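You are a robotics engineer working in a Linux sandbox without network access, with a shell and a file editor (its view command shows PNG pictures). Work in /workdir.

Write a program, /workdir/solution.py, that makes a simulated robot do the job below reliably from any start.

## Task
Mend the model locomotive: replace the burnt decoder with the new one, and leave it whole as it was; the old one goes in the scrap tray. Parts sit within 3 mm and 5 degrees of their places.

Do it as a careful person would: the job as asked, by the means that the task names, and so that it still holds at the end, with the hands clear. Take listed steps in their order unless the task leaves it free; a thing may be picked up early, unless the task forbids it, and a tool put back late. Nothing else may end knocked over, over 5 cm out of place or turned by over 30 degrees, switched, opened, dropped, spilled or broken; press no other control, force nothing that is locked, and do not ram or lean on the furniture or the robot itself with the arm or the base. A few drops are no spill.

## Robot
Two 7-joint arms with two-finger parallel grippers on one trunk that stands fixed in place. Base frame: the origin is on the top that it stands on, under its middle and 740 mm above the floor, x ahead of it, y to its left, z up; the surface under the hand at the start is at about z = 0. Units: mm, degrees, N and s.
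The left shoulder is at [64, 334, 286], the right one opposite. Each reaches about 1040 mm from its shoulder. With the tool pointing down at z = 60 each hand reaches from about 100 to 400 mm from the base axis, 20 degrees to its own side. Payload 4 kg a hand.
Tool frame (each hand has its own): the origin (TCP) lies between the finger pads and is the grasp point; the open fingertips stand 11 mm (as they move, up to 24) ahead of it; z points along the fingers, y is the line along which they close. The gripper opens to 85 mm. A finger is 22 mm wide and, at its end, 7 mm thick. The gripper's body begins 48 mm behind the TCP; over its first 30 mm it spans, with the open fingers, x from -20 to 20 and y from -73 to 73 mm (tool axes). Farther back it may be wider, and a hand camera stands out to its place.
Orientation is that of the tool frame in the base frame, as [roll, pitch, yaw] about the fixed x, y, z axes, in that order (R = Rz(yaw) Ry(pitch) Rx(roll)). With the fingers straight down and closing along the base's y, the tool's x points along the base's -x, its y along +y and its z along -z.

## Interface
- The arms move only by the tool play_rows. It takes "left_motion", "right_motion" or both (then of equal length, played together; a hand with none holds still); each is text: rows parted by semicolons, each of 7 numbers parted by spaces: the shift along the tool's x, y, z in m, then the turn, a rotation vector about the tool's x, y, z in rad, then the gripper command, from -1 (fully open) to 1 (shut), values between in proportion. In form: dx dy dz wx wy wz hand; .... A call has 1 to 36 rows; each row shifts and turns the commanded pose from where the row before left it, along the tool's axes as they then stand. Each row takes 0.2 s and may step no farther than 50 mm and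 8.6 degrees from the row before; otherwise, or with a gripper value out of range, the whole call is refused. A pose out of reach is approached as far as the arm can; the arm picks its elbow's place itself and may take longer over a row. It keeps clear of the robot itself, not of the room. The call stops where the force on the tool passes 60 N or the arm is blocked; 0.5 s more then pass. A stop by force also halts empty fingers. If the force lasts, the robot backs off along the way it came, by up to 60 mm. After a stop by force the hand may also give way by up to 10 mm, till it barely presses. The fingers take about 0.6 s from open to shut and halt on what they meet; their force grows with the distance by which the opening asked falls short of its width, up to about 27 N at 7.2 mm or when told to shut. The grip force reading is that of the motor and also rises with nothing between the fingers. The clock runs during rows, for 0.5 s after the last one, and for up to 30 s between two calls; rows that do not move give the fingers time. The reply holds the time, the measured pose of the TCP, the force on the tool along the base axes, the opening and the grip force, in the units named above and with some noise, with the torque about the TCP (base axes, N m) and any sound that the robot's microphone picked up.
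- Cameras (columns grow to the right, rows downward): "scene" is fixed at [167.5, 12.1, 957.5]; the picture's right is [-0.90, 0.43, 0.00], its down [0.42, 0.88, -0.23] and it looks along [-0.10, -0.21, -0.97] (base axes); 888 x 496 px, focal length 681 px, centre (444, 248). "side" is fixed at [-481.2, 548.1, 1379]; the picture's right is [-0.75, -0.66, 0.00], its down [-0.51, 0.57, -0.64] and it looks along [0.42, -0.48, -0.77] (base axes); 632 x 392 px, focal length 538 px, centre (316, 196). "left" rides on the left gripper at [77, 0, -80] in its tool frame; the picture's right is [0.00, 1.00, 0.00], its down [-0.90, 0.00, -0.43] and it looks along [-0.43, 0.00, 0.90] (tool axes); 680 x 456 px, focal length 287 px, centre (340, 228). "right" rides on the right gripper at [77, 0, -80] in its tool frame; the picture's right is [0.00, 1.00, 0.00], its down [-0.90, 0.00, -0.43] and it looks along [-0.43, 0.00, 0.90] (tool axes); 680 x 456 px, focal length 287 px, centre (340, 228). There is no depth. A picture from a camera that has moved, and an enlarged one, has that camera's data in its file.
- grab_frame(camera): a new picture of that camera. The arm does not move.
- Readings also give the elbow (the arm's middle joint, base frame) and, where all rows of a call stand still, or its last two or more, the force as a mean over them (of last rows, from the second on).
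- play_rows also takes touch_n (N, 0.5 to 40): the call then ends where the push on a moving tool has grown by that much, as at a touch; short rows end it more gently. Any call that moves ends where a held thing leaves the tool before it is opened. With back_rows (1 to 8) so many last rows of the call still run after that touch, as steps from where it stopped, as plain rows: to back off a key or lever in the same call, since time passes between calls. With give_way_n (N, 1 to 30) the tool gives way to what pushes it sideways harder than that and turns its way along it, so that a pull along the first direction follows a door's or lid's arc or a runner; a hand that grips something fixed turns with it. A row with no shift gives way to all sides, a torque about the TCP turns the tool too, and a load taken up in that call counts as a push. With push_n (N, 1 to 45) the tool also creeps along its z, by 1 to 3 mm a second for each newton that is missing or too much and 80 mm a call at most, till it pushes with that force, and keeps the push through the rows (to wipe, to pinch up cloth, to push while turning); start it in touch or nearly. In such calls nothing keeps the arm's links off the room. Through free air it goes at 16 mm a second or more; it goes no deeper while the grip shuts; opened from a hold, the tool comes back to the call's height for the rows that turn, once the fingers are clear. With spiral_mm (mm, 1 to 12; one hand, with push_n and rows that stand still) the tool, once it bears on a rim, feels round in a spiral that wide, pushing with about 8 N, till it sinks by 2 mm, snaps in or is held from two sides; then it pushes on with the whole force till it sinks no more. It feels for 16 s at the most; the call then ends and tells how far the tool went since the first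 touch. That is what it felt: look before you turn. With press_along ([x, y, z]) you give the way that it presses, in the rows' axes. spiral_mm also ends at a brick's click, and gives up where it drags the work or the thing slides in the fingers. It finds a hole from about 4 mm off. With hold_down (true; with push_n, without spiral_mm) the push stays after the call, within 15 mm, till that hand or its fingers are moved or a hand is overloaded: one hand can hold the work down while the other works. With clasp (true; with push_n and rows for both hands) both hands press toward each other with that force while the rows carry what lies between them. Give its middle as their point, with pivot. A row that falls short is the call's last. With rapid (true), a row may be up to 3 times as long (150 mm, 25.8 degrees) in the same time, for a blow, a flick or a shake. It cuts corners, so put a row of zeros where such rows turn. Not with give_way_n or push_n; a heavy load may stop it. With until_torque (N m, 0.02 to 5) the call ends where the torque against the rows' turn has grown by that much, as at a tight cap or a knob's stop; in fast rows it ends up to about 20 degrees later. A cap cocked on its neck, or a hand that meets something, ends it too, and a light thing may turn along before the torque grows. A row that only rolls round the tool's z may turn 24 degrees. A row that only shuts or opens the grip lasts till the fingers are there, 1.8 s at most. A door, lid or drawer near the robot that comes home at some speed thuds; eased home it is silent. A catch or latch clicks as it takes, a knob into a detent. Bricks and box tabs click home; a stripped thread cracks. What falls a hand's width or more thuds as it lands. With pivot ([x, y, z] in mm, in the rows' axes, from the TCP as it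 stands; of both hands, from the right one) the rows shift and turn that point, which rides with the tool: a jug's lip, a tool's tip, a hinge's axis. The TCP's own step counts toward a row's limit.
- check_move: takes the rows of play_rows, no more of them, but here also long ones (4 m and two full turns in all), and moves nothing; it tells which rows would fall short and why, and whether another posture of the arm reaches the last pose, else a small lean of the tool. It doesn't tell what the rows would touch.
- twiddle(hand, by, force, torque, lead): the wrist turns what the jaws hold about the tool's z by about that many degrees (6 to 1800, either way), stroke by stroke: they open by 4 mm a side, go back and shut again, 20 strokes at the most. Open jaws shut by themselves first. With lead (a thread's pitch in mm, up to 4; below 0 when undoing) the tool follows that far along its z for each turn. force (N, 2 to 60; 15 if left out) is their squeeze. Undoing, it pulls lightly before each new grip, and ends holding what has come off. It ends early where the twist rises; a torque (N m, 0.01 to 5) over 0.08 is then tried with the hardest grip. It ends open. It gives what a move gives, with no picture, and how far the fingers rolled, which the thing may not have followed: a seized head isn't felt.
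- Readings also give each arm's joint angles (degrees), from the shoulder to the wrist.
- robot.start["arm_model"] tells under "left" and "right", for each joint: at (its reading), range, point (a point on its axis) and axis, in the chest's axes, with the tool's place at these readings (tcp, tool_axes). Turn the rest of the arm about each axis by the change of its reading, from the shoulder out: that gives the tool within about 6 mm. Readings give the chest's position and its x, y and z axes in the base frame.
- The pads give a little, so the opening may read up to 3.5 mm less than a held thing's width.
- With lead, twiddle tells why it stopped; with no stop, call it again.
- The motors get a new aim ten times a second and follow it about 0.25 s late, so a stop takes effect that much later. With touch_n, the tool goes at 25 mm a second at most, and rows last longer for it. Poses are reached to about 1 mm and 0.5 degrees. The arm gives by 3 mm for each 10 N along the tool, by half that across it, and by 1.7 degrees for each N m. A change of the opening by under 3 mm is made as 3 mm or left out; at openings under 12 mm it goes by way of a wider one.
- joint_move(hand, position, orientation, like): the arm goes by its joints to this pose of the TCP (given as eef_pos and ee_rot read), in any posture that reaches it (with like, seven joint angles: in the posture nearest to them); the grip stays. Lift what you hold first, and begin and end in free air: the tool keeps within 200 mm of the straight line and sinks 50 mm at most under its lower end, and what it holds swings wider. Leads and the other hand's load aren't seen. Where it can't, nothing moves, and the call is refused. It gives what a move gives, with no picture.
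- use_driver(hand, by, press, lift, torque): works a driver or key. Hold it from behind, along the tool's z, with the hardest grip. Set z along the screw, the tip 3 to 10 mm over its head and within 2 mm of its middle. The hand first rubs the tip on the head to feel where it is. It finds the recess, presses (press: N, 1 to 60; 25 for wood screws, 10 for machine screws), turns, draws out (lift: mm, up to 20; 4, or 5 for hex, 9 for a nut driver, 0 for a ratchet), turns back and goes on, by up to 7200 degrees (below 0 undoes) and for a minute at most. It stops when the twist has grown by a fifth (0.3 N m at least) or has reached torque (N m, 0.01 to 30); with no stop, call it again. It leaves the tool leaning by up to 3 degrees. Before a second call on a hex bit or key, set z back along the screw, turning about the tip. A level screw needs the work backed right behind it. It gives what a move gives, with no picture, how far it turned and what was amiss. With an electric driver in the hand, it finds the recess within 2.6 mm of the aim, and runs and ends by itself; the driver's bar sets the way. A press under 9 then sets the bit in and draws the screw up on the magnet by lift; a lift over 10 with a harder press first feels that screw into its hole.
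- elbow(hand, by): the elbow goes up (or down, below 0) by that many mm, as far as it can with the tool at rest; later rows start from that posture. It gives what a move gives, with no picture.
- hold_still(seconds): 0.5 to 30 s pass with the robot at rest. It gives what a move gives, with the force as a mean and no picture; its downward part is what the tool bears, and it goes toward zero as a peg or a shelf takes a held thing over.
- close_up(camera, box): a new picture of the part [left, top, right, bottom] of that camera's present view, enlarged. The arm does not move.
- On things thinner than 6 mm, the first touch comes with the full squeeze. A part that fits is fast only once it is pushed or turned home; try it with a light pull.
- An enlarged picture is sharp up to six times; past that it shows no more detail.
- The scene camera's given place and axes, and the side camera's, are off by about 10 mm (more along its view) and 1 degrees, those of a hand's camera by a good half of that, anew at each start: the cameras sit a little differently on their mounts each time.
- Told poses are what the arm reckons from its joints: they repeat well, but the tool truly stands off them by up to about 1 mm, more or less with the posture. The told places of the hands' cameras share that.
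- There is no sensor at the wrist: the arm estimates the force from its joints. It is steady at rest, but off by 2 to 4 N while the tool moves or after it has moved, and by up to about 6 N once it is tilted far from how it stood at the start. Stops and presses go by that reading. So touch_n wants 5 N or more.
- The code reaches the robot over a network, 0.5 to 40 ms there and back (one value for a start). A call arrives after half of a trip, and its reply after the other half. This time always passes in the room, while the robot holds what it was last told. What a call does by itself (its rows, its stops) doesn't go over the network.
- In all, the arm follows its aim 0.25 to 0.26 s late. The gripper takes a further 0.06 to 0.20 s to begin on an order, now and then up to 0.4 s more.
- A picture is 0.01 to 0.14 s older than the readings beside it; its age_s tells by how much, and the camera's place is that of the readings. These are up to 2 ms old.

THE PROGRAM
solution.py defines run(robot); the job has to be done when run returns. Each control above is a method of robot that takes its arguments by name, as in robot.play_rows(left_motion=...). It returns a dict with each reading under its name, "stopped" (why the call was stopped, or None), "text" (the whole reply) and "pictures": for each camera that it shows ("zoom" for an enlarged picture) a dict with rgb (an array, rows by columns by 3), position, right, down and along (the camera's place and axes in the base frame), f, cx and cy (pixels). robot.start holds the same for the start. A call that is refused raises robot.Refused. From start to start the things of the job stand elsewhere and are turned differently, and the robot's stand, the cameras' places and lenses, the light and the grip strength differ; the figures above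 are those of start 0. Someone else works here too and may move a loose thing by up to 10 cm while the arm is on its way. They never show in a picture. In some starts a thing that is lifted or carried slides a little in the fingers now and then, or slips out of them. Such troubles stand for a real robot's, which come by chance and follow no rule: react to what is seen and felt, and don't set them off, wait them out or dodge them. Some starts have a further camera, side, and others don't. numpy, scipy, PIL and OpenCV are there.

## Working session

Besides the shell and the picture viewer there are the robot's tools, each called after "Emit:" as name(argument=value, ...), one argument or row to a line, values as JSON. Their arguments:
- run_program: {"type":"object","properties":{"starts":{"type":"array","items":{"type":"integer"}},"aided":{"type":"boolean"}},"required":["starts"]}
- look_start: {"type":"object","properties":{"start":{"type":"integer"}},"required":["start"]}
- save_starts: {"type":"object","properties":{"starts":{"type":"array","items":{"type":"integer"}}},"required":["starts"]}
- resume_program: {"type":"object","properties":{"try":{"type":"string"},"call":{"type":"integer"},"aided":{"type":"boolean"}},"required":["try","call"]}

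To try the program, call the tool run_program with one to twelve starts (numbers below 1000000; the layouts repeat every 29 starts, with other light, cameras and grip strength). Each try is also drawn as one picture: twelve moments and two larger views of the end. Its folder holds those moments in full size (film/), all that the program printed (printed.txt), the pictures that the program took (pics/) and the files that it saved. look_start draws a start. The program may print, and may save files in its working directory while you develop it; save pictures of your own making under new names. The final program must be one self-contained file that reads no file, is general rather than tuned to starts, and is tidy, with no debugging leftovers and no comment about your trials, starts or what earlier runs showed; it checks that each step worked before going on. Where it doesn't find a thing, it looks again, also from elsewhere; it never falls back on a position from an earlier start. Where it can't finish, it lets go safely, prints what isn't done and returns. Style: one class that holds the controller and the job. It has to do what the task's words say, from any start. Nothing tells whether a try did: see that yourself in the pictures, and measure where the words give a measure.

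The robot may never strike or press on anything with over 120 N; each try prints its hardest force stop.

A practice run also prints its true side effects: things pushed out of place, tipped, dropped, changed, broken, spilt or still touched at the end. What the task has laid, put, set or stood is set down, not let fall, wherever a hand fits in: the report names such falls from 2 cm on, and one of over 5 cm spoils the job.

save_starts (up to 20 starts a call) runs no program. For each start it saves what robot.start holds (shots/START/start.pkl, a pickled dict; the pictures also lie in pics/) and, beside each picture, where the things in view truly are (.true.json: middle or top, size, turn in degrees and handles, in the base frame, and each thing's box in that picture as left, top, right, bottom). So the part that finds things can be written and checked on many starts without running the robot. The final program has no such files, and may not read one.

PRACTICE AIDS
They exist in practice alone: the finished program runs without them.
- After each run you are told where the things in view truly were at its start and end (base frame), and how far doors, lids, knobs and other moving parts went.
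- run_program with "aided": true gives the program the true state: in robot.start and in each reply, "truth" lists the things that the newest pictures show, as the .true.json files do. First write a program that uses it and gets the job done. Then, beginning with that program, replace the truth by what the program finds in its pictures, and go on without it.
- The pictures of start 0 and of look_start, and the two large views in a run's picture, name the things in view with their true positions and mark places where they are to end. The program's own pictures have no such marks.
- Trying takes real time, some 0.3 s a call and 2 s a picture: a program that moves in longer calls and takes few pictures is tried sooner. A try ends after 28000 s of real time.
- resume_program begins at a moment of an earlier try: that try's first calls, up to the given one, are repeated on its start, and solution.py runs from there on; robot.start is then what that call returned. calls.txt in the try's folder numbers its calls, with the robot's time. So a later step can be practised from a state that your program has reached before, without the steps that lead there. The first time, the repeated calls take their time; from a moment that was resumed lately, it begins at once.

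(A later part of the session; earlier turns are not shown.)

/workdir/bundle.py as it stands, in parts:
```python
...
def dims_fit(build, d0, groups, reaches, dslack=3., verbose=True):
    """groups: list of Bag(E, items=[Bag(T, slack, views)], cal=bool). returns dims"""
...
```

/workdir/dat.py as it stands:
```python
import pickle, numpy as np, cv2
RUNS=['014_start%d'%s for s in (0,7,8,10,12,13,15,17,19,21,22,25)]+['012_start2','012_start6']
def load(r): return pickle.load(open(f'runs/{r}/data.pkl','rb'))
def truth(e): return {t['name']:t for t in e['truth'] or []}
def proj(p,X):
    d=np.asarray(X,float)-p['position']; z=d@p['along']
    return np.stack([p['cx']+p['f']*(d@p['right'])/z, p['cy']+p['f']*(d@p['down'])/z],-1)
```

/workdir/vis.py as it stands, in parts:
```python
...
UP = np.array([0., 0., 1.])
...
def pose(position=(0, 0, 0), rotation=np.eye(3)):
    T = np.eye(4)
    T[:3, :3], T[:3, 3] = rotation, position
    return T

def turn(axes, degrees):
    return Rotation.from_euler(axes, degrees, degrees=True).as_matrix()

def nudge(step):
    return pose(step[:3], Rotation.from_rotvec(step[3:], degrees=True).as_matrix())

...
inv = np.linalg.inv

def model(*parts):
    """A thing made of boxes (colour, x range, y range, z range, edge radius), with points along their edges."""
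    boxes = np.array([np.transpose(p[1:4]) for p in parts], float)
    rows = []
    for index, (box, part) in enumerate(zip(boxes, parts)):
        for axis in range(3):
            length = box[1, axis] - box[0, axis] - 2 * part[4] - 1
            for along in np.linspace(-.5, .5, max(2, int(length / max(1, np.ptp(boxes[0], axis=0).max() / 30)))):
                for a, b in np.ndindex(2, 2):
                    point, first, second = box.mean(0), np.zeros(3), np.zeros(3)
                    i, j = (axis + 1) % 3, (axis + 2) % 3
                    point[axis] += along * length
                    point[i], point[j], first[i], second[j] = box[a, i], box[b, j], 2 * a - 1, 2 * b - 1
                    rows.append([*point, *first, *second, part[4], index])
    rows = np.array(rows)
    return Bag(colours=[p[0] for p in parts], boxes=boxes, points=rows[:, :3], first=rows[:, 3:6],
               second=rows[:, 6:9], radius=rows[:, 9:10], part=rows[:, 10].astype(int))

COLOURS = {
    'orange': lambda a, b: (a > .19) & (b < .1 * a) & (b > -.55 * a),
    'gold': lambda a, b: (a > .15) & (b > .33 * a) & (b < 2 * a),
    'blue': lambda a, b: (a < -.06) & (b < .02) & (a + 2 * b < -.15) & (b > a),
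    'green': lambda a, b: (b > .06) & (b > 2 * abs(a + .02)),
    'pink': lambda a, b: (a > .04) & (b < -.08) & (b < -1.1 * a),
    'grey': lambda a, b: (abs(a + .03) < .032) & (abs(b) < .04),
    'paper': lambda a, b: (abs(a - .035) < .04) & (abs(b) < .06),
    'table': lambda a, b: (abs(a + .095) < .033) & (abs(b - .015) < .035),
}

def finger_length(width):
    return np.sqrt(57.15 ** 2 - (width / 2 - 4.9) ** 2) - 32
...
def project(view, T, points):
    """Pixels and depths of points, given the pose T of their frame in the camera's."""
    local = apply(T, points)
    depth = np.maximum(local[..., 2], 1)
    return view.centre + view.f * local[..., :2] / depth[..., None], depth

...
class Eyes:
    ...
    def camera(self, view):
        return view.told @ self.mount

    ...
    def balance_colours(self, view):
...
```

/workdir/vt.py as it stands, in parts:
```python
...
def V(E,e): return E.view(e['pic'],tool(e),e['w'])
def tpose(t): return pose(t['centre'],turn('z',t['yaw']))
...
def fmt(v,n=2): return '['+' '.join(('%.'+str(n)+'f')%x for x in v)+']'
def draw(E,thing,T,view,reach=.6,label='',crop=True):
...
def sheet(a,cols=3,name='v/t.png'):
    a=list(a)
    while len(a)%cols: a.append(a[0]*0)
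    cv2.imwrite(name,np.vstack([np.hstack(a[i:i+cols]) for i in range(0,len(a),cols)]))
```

View /workdir/v/t.png

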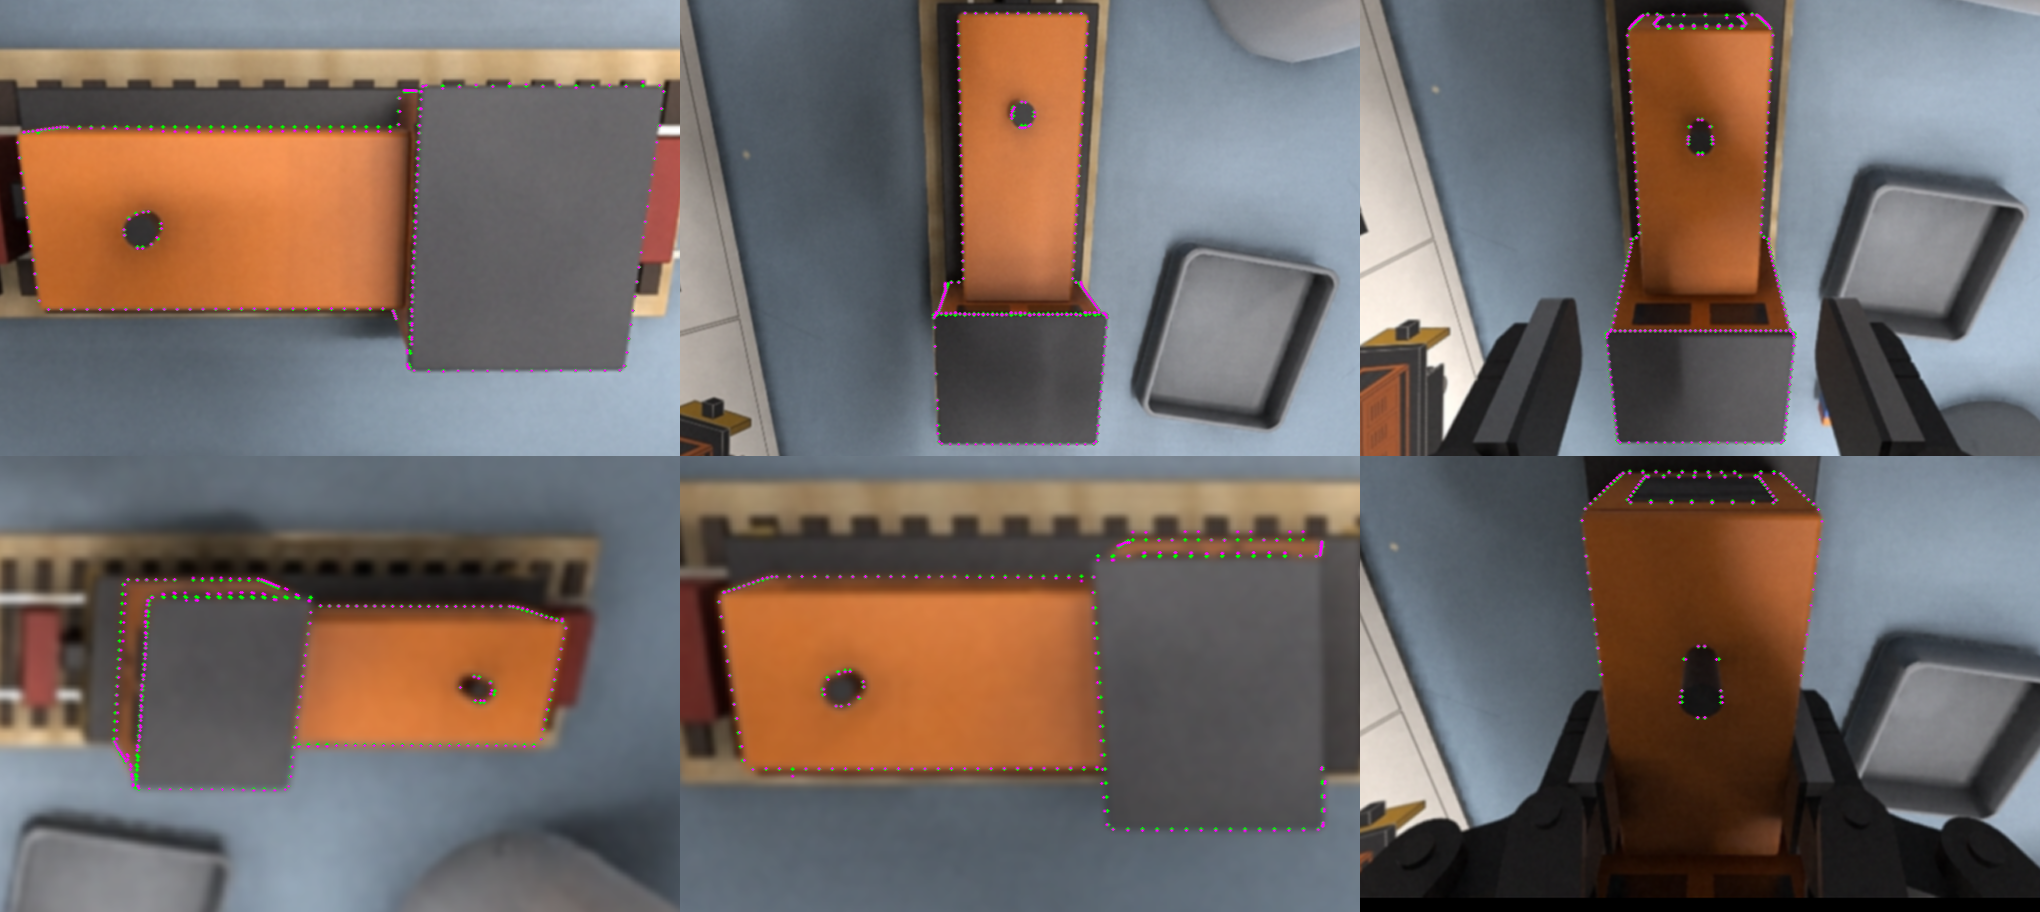

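```bash
cd /workdir && python - <<'E'
s=open('vis.py').read()
old=s[s.index('def model('):s.index('COLOURS = {')]
new='''def model(*parts):
    """A thing made of boxes (colour, x range, y range, z range, edge radius; no radius: a flat disc).

    It also lists points along the edges, each with the normals of the two faces that meet there."""
    boxes = np.array([np.transpose(p[1:4]) for p in parts], float)
    spacing = max(1, np.ptp(boxes[0], axis=0).max() / 30)
    rows = []
    for index, (box, (*_, radius)) in enumerate(zip(boxes, parts)):
        size = box[1] - box[0]
        if radius is None:
            for angle in range(0, 360, 10):
                spoke = turn('z', angle)[:, 0]
                rows.append([*box.mean(0) + size * (spoke + UP) / 2, *UP, *spoke, 0, index])
            continue
        for axis, a, b in np.ndindex(3, 2, 2):
            along, first, second = np.roll(np.eye(3), -axis, 0) * [[1], [2 * a - 1], [2 * b - 1]]
            length = max(0, size[axis] - 2 * radius - 1)
            for place in length * np.linspace(-.5, .5, int(length / spacing) + 1):
                rows.append([*box.mean(0) + size * (first + second) / 2 + place * along, *first, *second, radius, index])
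    rows = np.array(rows)
    return Bag(colours=[p[0] for p in parts], boxes=boxes, points=rows[:, :3], first=rows[:, 3:6],
               second=rows[:, 6:9], radius=rows[:, 9:10], part=rows[:, 10].astype(int))

SHELL = model(('orange', (-19.5, 65.15), (-19, 19), (0, 37.5), 1.5),
              ('orange', (-65.3, -19.5), (-27, 27), (0, 54.6), 1),
              ('grey', (-65.65, -19.2), (-27.9, 27.9), (54.6, 57), .5),
              ('grey', (35.2, 41.3), (-3.05, 3.05), (37.5, 50.7), 2),
              ('grey', (65.15, 65.45), (-12.2, 12.2), (7, 32.8), 0))

'''
open('vis.py','w').write(s.replace(old,new))
E
cat > t3.py <<'E'
from bundle import *
cal=pickle.load(open('cal.pkl','rb'))
build=lambda d: model(('green',(d.b0,d.b1),(-d.bw,d.bw),(d.bt-.2,d.bt),0),('orange',(d.dx-d.dr,d.dx+d.dr),(-d.dr,d.dr),(d.bt,d.bt+.2),None),('grey',(d.s0,d.s1),(-d.sw,d.sw),(d.bt,d.st),0))
d0=dict(b0=0,b1=54,bw=13,bt=1.8,dx=46.5,dr=3.6,s0=8,s1=35,sw=3.6,st=9)
G=[]
for r in cal:
    D=load(r)
    if 'b5' not in D or r=='014_start0': continue
    E=Eyes(); E.balance_colours(V(E,D['o1']))
    t=truth(D['b4'])['locomotive chassis']; T0=pose([*t['centre'][:2],51],turn('z',t['yaw']))
    G.append(Bag(r=r,E=E,cal=False,c=cal[r],items=[Bag(T=T0,slack=[.5,.5,.1,.1,.1,.2],views=[V(E,D[k]) for k in ['b5']]+([V(E,D['t1'])] if 0 else []))]))
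M=dims_fit(build,d0,G,(4,3,2,1.2,.8,.6),dslack=1)
for g in G: print(g.r,fmt(g.items[0].x),'vx',fmt(g.items[0].vx[0]))
sheet([draw(g.E,M,it.T@nudge(it.x),it.views[0],1.,g.r) for g in G[:6] for it in g.items])
E
time python t3.py
```

```text
4 b0=6.37 b1=51.72 bw=13.85 bt=2.64 dx=44.97 dr=3.79 s0=5.31 s1=33.10 sw=4.38 st=7.46 mad 0.084
3 b0=-0.32 b1=51.99 bw=13.58 bt=5.20 dx=45.36 dr=3.93 s0=5.36 s1=33.73 sw=4.38 st=6.90 mad 0.070
2 b0=0.04 b1=51.98 bw=13.57 bt=5.32 dx=45.35 dr=3.92 s0=5.26 s1=33.74 sw=4.39 st=6.70 mad 0.069
1.2 b0=-0.01 b1=51.97 bw=13.56 bt=5.41 dx=45.35 dr=3.92 s0=5.22 s1=33.73 sw=4.39 st=6.68 mad 0.065
0.8 b0=0.01 b1=51.96 bw=13.56 bt=5.44 dx=45.35 dr=3.92 s0=5.21 s1=33.73 sw=4.39 st=6.68 mad 0.064
0.6 b0=-0.00 b1=51.95 bw=13.56 bt=5.45 dx=45.35 dr=3.92 s0=5.21 s1=33.73 sw=4.39 st=6.69 mad 0.063
sd [1.00 0.19 0.07 0.69 0.19 0.03 0.31 0.21 0.03 0.68]
014_start8 [0.37 0.21 -0.01 0.02 0.01 0.16] vx [0.13 0.30 -0.07 -0.04 0.02 0.05]
014_start10 [-0.24 -0.19 0.02 0.01 -0.01 0.10] vx [-0.12 -0.25 0.16 0.03 -0.03 0.03]
014_start12 [-0.92 -0.65 0.02 0.02 -0.01 0.05] vx [-0.42 -0.65 -0.00 0.10 -0.06 0.01]
014_start13 [-0.55 -0.59 0.00 0.02 0.00 0.07] vx [-0.38 -0.35 -0.08 0.06 -0.06 0.02]
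014_start15 [0.62 0.65 -0.01 0.02 0.01 0.05] vx [0.42 0.44 -0.06 -0.06 0.08 0.02]
014_start17 [-0.32 1.16 0.02 0.01 -0.00 -0.17] vx [0.75 -0.33 0.23 0.05 0.15 -0.03]
014_start19 [-0.11 0.14 -0.01 0.00 0.01 0.10] vx [0.09 -0.02 -0.12 0.01 0.01 0.03]
014_start21 [-0.83 -0.13 -0.01 0.02 0.01 -0.05] vx [-0.08 -0.43 -0.34 0.08 0.01 -0.01]
014_start22 [0.22 -0.26 -0.01 0.00 0.01 -0.08] vx [-0.17 0.17 -0.03 -0.02 -0.02 -0.02]
014_start25 [0.03 -0.19 -0.00 0.02 0.00 -0.26] vx [-0.12 0.05 -0.06 -0.00 0.02 -0.05]
012_start6 [-0.09 0.00 0.00 -0.00 0.00 -0.14] vx [0.00 -0.07 0.00 0.01 0.01 -0.03]
real	0m1.741s
user	0m1.760s
sys	0m0.194s
```

View /workdir/v/t.png

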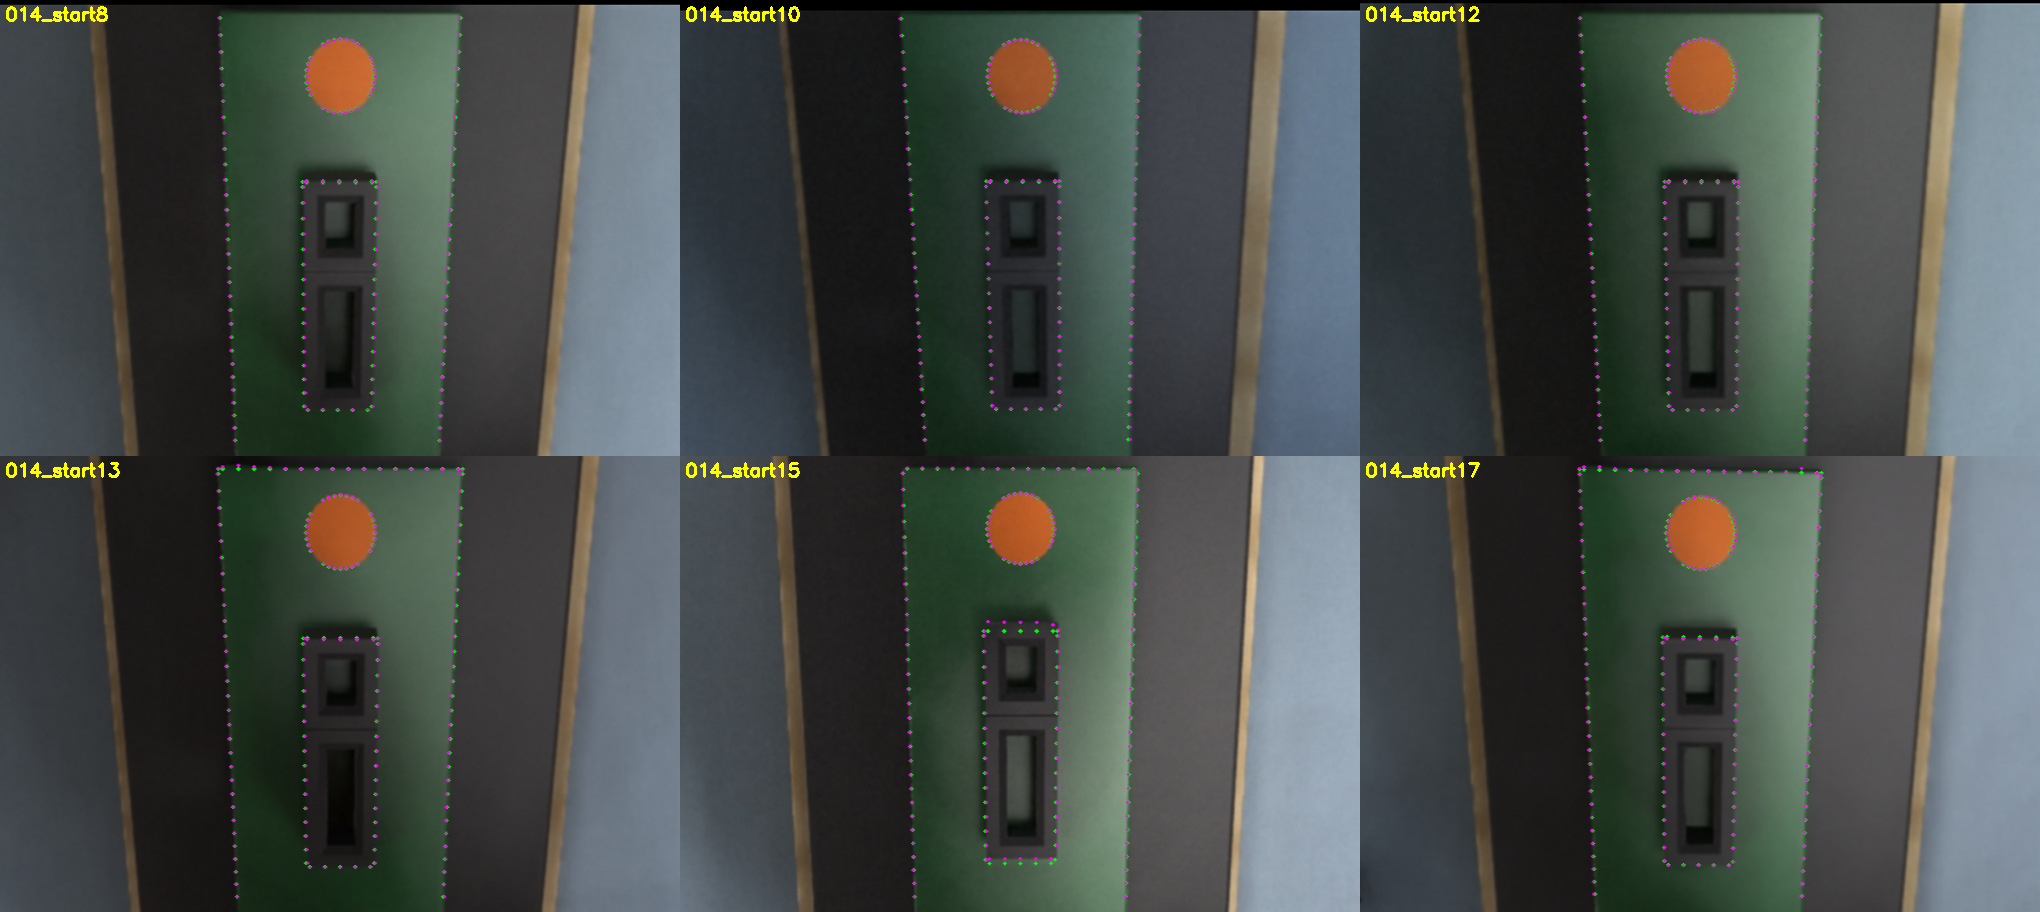

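```bash
cd /workdir && cat > t4.py <<'E'
from bundle import *
cal=pickle.load(open('cal.pkl','rb'))
build=lambda d: model(('green',(d.b0,d.b1),(-d.bw,d.bw),(d.bt-.2,d.bt),0),('orange',(d.dx-d.dr,d.dx+d.dr),(-d.dr,d.dr),(d.bt,d.bt+.2),None),('grey',(5.5,d.s1),(-d.sw,d.sw),(d.bt,d.z0),0),
  ('orange',(d.j,d.x1),(-d.ow,d.ow),(d.z0,d.ot),1),('blue',(d.x0,d.j),(-d.w,d.w),(d.z0,d.t),0))
d0=dict(b0=-7,b1=52.5,bw=14,bt=2,dx=45.5,dr=4,s1=34,sw=4.4,z0=9,x0=5,j=28,x1=35,ow=9.2,w=9,ot=23.2,t=23)
G=[]
for r in cal:
    D=load(r)
    if 'b3' not in D or r=='014_start0': continue
    E=Eyes(); E.balance_colours(V(E,D['o1']))
    t=truth(D['b2'])['locomotive chassis']; T0=pose([*t['centre'][:2],51],turn('z',t['yaw']))
    G.append(Bag(r=r,E=E,cal=False,c=cal[r],items=[Bag(T=T0,slack=[.5,.5,.1,.1,.1,.2],vslack=[.2,.2,.2,.05,.05,.05],views=[V(E,D[k]) for k in ['b1','b2','b3']])]))
M=dims_fit(build,d0,G,(3,2,1.5,1.2,.8,.6),dslack=1)
for g in G: print(g.r,fmt(g.items[0].x),'vx',fmt(g.items[0].vx.std(0)), truth(load(g.r)['b2'])['burnt decoder']['centre'])
sheet([draw(g.E,M,it.T@nudge(it.x),v,1.,g.r) for g in G[3:6] for it in g.items for v in it.views])
E
time python t4.py
```

```text
3 b0=-7.89 b1=52.03 bw=13.99 bt=1.93 dx=44.76 dr=3.95 s1=33.90 sw=4.28 z0=10.68 x0=5.23 j=28.14 x1=35.14 ow=9.01 w=8.88 ot=24.03 t=23.35 mad 0.083
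2 b0=-7.88 b1=52.03 bw=13.99 bt=1.97 dx=44.76 dr=4.03 s1=33.91 sw=4.29 z0=10.71 x0=5.23 j=28.14 x1=35.16 ow=9.02 w=8.89 ot=24.04 t=23.34 mad 0.074
1.5 b0=-7.90 b1=52.02 bw=14.00 bt=1.94 dx=44.74 dr=4.03 s1=33.90 sw=4.29 z0=10.67 x0=5.22 j=28.13 x1=35.14 ow=9.03 w=8.89 ot=24.03 t=23.32 mad 0.072
1.2 b0=-7.93 b1=52.00 bw=14.01 bt=1.88 dx=44.71 dr=4.03 s1=33.87 sw=4.29 z0=10.66 x0=5.22 j=28.13 x1=35.14 ow=9.03 w=8.90 ot=24.01 t=23.31 mad 0.072
0.8 b0=-7.95 b1=52.02 bw=14.01 bt=1.88 dx=44.70 dr=4.03 s1=33.88 sw=4.29 z0=10.57 x0=5.18 j=28.10 x1=35.10 ow=9.03 w=8.91 ot=23.96 t=23.26 mad 0.068
0.6 b0=-7.96 b1=52.02 bw=14.02 bt=1.87 dx=44.70 dr=4.03 s1=33.89 sw=4.29 z0=10.50 x0=5.14 j=28.08 x1=35.07 ow=9.04 w=8.92 ot=23.91 t=23.21 mad 0.066
sd [0.20 0.15 0.02 0.22 0.15 0.01 0.17 0.03 0.21 0.18 0.16 0.16 0.02 0.02 0.17 0.17]
014_start8 [0.31 0.22 0.01 0.02 0.06 0.08] vx [0.08 0.08 0.14 0.02 0.01 0.00] [180.0, -240.0, 64.0]
014_start10 [-0.33 -0.19 -0.02 0.07 0.03 0.10] vx [0.11 0.29 0.21 0.05 0.01 0.01] [180.0, -240.0, 64.0]
014_start12 [-0.16 -1.34 0.06 0.03 0.02 -0.12] vx [0.31 0.23 0.23 0.03 0.05 0.02] [180.0, -240.0, 64.0]
014_start13 [-0.48 -0.63 -0.01 0.01 0.06 0.02] vx [0.09 0.11 0.16 0.02 0.02 0.01] [180.0, -239.0, 64.0]
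014_start15 [0.47 0.46 -0.01 0.04 0.02 -0.12] vx [0.09 0.10 0.17 0.02 0.02 0.01] [180.0, -240.0, 64.0]
014_start17 [-0.20 1.48 0.03 0.03 -0.01 -0.21] vx [0.15 0.20 0.21 0.03 0.02 0.01] [180.0, -240.0, 64.0]
014_start19 [-0.18 -0.22 0.02 0.08 0.02 -0.14] vx [0.15 0.11 0.12 0.02 0.02 0.00] [180.0, -240.0, 64.0]
014_start21 [-0.60 0.07 0.03 0.08 -0.00 -0.09] vx [0.20 0.14 0.13 0.02 0.03 0.00] [180.0, -240.0, 64.0]
014_start22 [0.52 -0.77 -0.05 0.04 0.02 0.18] vx [0.06 0.06 0.11 0.00 0.01 0.00] [180.0, -240.0, 64.0]
014_start25 [0.05 -0.48 -0.02 0.04 0.04 -0.10] vx [0.06 0.01 0.14 0.01 0.01 0.00] [181.0, -240.0, 64.0]
012_start6 [0.09 0.37 -0.02 0.07 0.02 -0.04] vx [0.06 0.06 0.19 0.02 0.01 0.01] [180.0, -240.0, 64.0]
real	0m4.431s
user	0m4.218s
sys	0m0.432s
```

View /workdir/v/t.png

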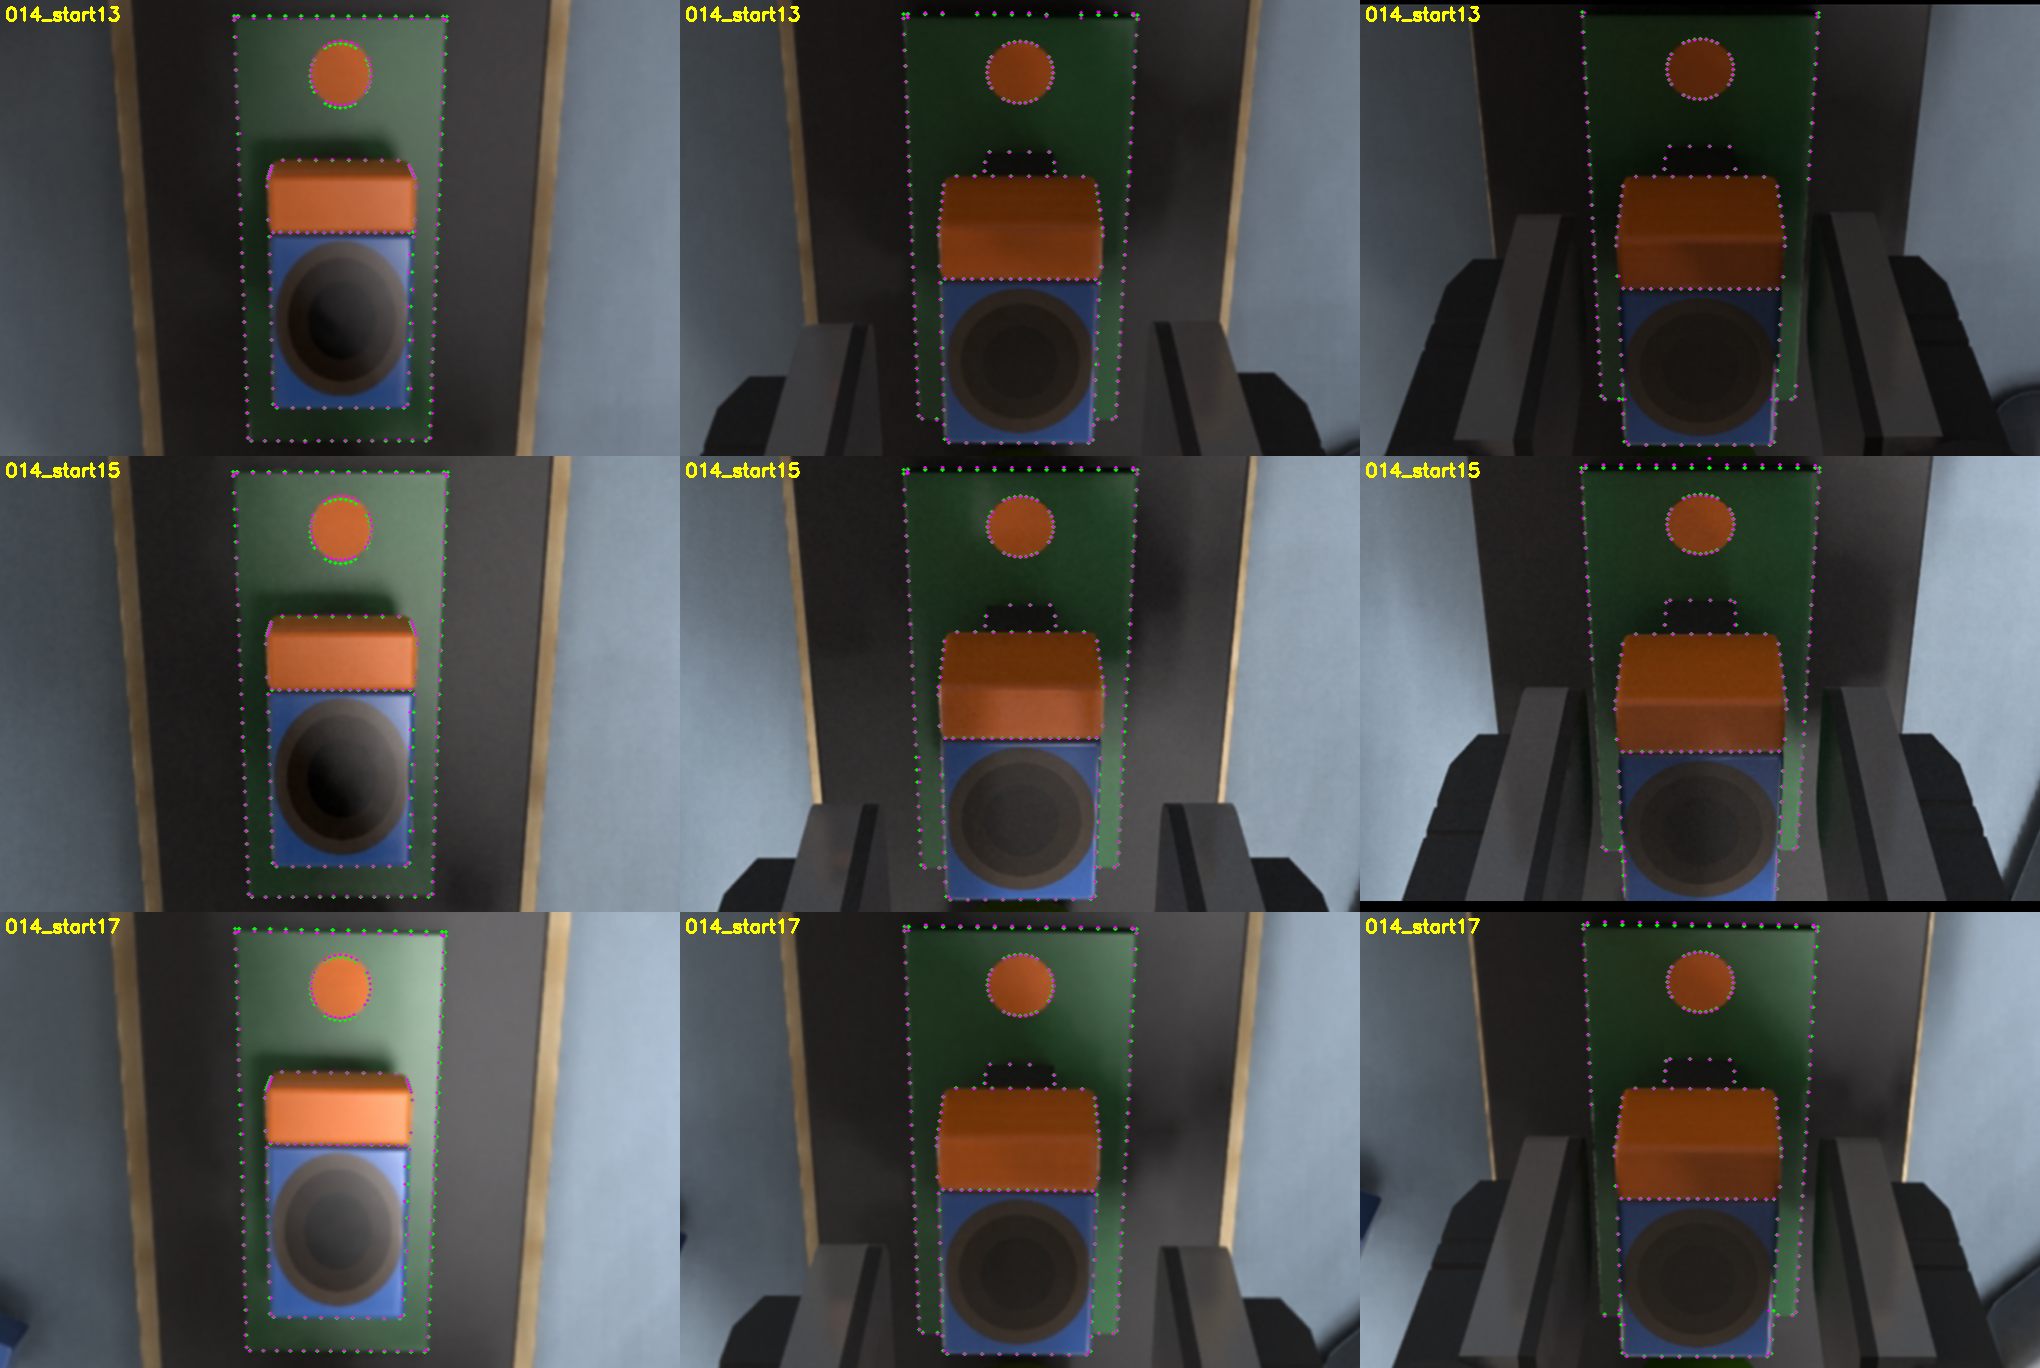

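```bash
cd /workdir && cat > t5.py <<'E'
from bundle import *
cal=pickle.load(open('cal.pkl','rb'))
for rad in (.5,1,1.5,2):
  build=lambda d: model(('blue',(d.x0,d.j),(-d.w,d.w),(d.zb,d.t),0),('orange',(d.j,d.x1),(-d.ow,d.ow),(d.z0,d.ot),rad))
  d0=dict(x0=-15,j=8,x1=15,w=9,ow=9,zb=-4,z0=-4,t=10,ot=10.3)
  G=[]
  for r in cal:
    D=load(r)
    if r=='014_start19': continue
    E=Eyes(); E.balance_colours(V(E,D['o1']))
    t=truth(D['n0'])['new decoder']; T0=tpose(t); E.mount=nudge(cal[r])
    vs=[V(E,D[k]) for k in ['n0','n1']]
    its=[Bag(T=T0,slack=[1,1,.2,.3,.3,1],vslack=[.5,.5,.3,.1,.1,.1],views=vs)]
    if 'b3' in D and r!='014_start0':
        t=truth(D['b2'])['burnt decoder']; its.append(Bag(T=tpose(t)@pose([0,0,.3]),slack=[1,1,.4,.1,.1,.3],vslack=[.2,.2,.2,.05,.05,.05],views=[V(E,D[k]) for k in ['b1','b2','b3']]))
    G.append(Bag(r=r,E=E,cal=False,c=cal[r],items=its))
  print('rad',rad); import io,contextlib
  b=io.StringIO()
  with contextlib.redirect_stdout(b): M=dims_fit(build,d0,G,(3,2,1,.6,.5),dslack=1)
  print('\n'.join(b.getvalue().split('\n')[-3:]))
  if rad==1:
    for g in G: print(g.r,[fmt(it.x) for it in g.items])
    sheet([draw(g.E,M,it.T@nudge(it.x),v,.6,g.r) for g in G[:6] for it in g.items[:1] for v in it.views][:9])
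E
time python t5.py
```

```text
rad 0.5
0.5 x0=-14.67 j=8.22 x1=15.11 w=8.89 ow=8.96 zb=-2.74 z0=-2.65 t=9.90 ot=10.24 mad 0.058
sd [0.22 0.21 0.21 0.01 0.01 0.27 0.22 0.19 0.20]

rad 1
0.5 x0=-14.67 j=8.21 x1=15.16 w=8.89 ow=9.02 zb=-2.70 z0=-2.90 t=9.89 ot=10.57 mad 0.054
sd [0.22 0.21 0.21 0.01 0.01 0.26 0.22 0.19 0.20]

014_start0 ['[-0.15 -0.07 -0.00 0.03 0.10 0.33]']
014_start7 ['[0.04 -0.91 0.01 0.11 0.25 0.18]']
014_start8 ['[0.38 0.29 -0.03 -0.11 0.08 0.23]', '[0.30 0.27 0.24 0.01 0.05 -0.01]']
014_start10 ['[0.06 -0.89 -0.06 0.07 0.41 0.49]', '[-0.49 -0.20 -0.02 0.02 0.01 0.01]']
014_start12 ['[-1.90 -0.73 -0.03 -0.05 0.00 -0.40]', '[-0.08 -1.47 0.70 0.00 0.02 -0.15]']
014_start13 ['[0.84 0.47 -0.02 -0.13 0.02 0.61]', '[-0.53 -0.64 0.20 0.01 0.03 -0.08]']
014_start15 ['[-0.93 -0.53 -0.09 -0.01 -0.39 -0.48]', '[0.35 0.44 0.09 0.00 -0.01 -0.22]']
014_start17 ['[1.34 0.36 -0.03 0.04 0.27 -0.21]', '[-0.35 1.49 0.22 0.01 0.01 -0.38]']
014_start21 ['[0.33 0.14 -0.08 -0.14 0.01 -0.26]', '[-0.73 0.02 0.27 0.01 0.01 -0.23]']
014_start22 ['[1.23 0.56 -0.02 0.11 0.04 -0.03]', '[0.51 -0.77 0.08 0.02 -0.02 0.05]']
014_start25 ['[0.35 0.55 -0.02 0.03 -0.08 0.09]', '[-0.03 -0.55 0.10 0.01 0.01 -0.27]']
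012_start6 ['[0.08 -0.32 -0.04 0.08 0.30 -0.20]', '[0.08 0.34 0.25 0.01 -0.03 -0.17]']
rad 1.5
0.5 x0=-14.69 j=8.19 x1=15.22 w=8.90 ow=9.08 zb=-2.65 z0=-3.16 t=9.86 ot=10.87 mad 0.058
sd [0.22 0.21 0.21 0.01 0.01 0.26 0.22 0.19 0.20]

rad 2
0.5 x0=-14.70 j=8.17 x1=15.25 w=8.89 ow=9.15 zb=-2.66 z0=-3.50 t=9.85 ot=11.15 mad 0.069
sd [0.22 0.21 0.21 0.01 0.01 0.26 0.22 0.19 0.20]

real	0m12.730s
user	0m12.323s
sys	0m0.640s
```

View /workdir/v/t.png

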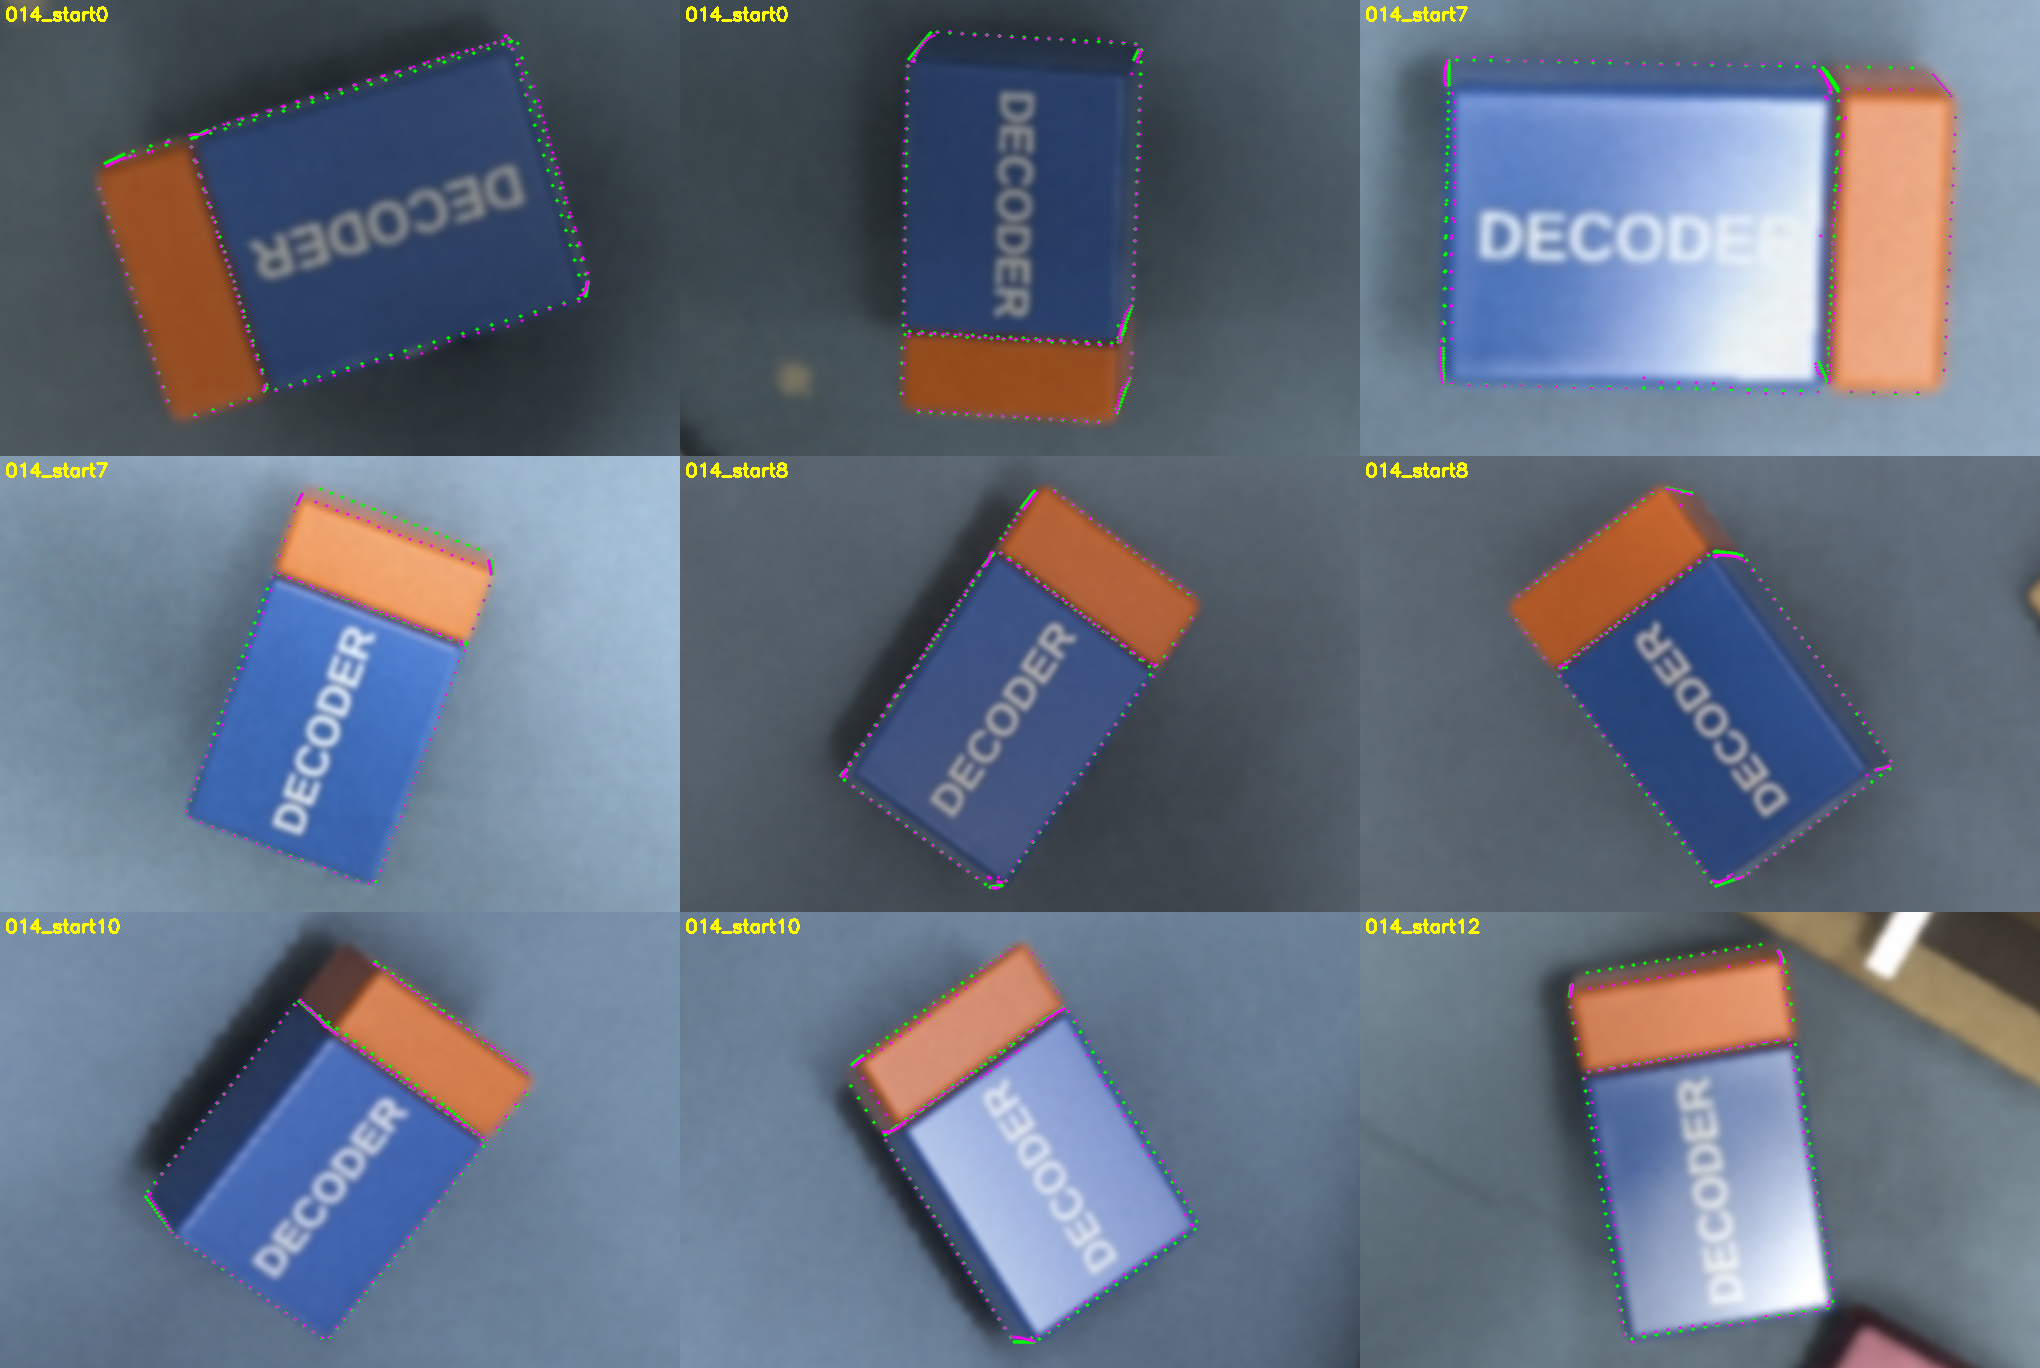

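```bash
cd /workdir
cat > t6.py <<'E'
from vt import *
d=pickle.load(open('shots/0/start.pkl','rb')); print(d['arm_model']['left'])
cal=pickle.load(open('cal.pkl','rb'))
B=[((-100,100),(-38,38),(-51,-40)),((-100,100),(-28,28),(-40,-36)),((-100,100),(-19,19),(-40,-32)),((85,95),(-17,17),(-32,-8)),((-95,-85),(-17,17),(-32,-8)),((-76,76),(-28,28),(-20,0)),((-50,-8),(-11,11),(0,22)),((57,63),(-16,16),(0,8)),((-63,-57),(-24,24),(0,8))]
def wire(E,v,T,B,k=1):
    im=np.ascontiguousarray(v.rgb[:,:,::-1].clip(0,255).astype(np.uint8)); im=cv2.resize(im,None,fx=k,fy=k)
    for b in B:
        c=np.array([[b[0][i],b[1][j],b[2][l]] for i,j,l in np.ndindex(2,2,2)],float); u=(project(v,inv(E.camera(v))@T,c)[0]+.5)*k
        for i in range(8):
            for j in (1,2,4):
                if not i&j: cv2.line(im,tuple(u[i].astype(int)),tuple(u[i|j].astype(int)),(0,255,0) if i&1 else (255,255,0),1,cv2.LINE_AA)
    return im
r='014_start17'; D=load(r); E=Eyes(); E.mount=nudge(cal[r]); T=pose([181,-220,51],turn('z',-90))
a=wire(E,V(E,D['g3']),T,B,3)[400:1000,1200:2040]; b=wire(E,V(E,D['t1']),T,B,3)[0:600,250:1090]
c=wire(E,V(E,D['c3']),T,B[:6],3)[0:600,600:1440]; v=V(E,D['b3']); e=cv2.resize(wire(E,v,v.tool,np.transpose(v.fingers,(0,2,1)),1),(840,600))
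cv2.imwrite('v/t.png',np.vstack([np.hstack([a,b]),np.hstack([c,e])]))
E
python t6.py
```

```text
{'at': [41.61, 37.56, -10.39, 51.22, 6.27, 91.68, 130.27], 'range': [[-175.0, 175.0], [-126.0, 126.0], [-175.0, 175.0], [2.0, 145.0], [-175.0, 175.0], [-117.0, 117.0], [-175.0, 175.0]], 'point': [[60.0, 330.0, -128.3], [63.6, 334.0, 0.0], [163.7, 253.6, 166.8], [254.7, 164.4, 334.3], [384.7, 1.4, 341.1], [453.0, -79.4, 344.1], [452.8, -79.6, 176.7]], 'axis': [[0.0, 0.0, -1.0], [0.664, 0.7477, 0.0], [0.4558, -0.4047, 0.7928], [0.76, 0.6405, -0.1099], [0.6466, -0.7623, 0.0291], [0.7626, 0.6469, -0.0007], [-0.0007, -0.0003, -1.0]], 'slides': [False, False, False, False, False, False, False], 'tcp': [452.7, -79.6, 34.6], 'tool_axes': [[-1.0, -0.0006, 0.0007], [-0.0006, 1.0, -0.0003], [-0.0007, -0.0003, -1.0]]}
```

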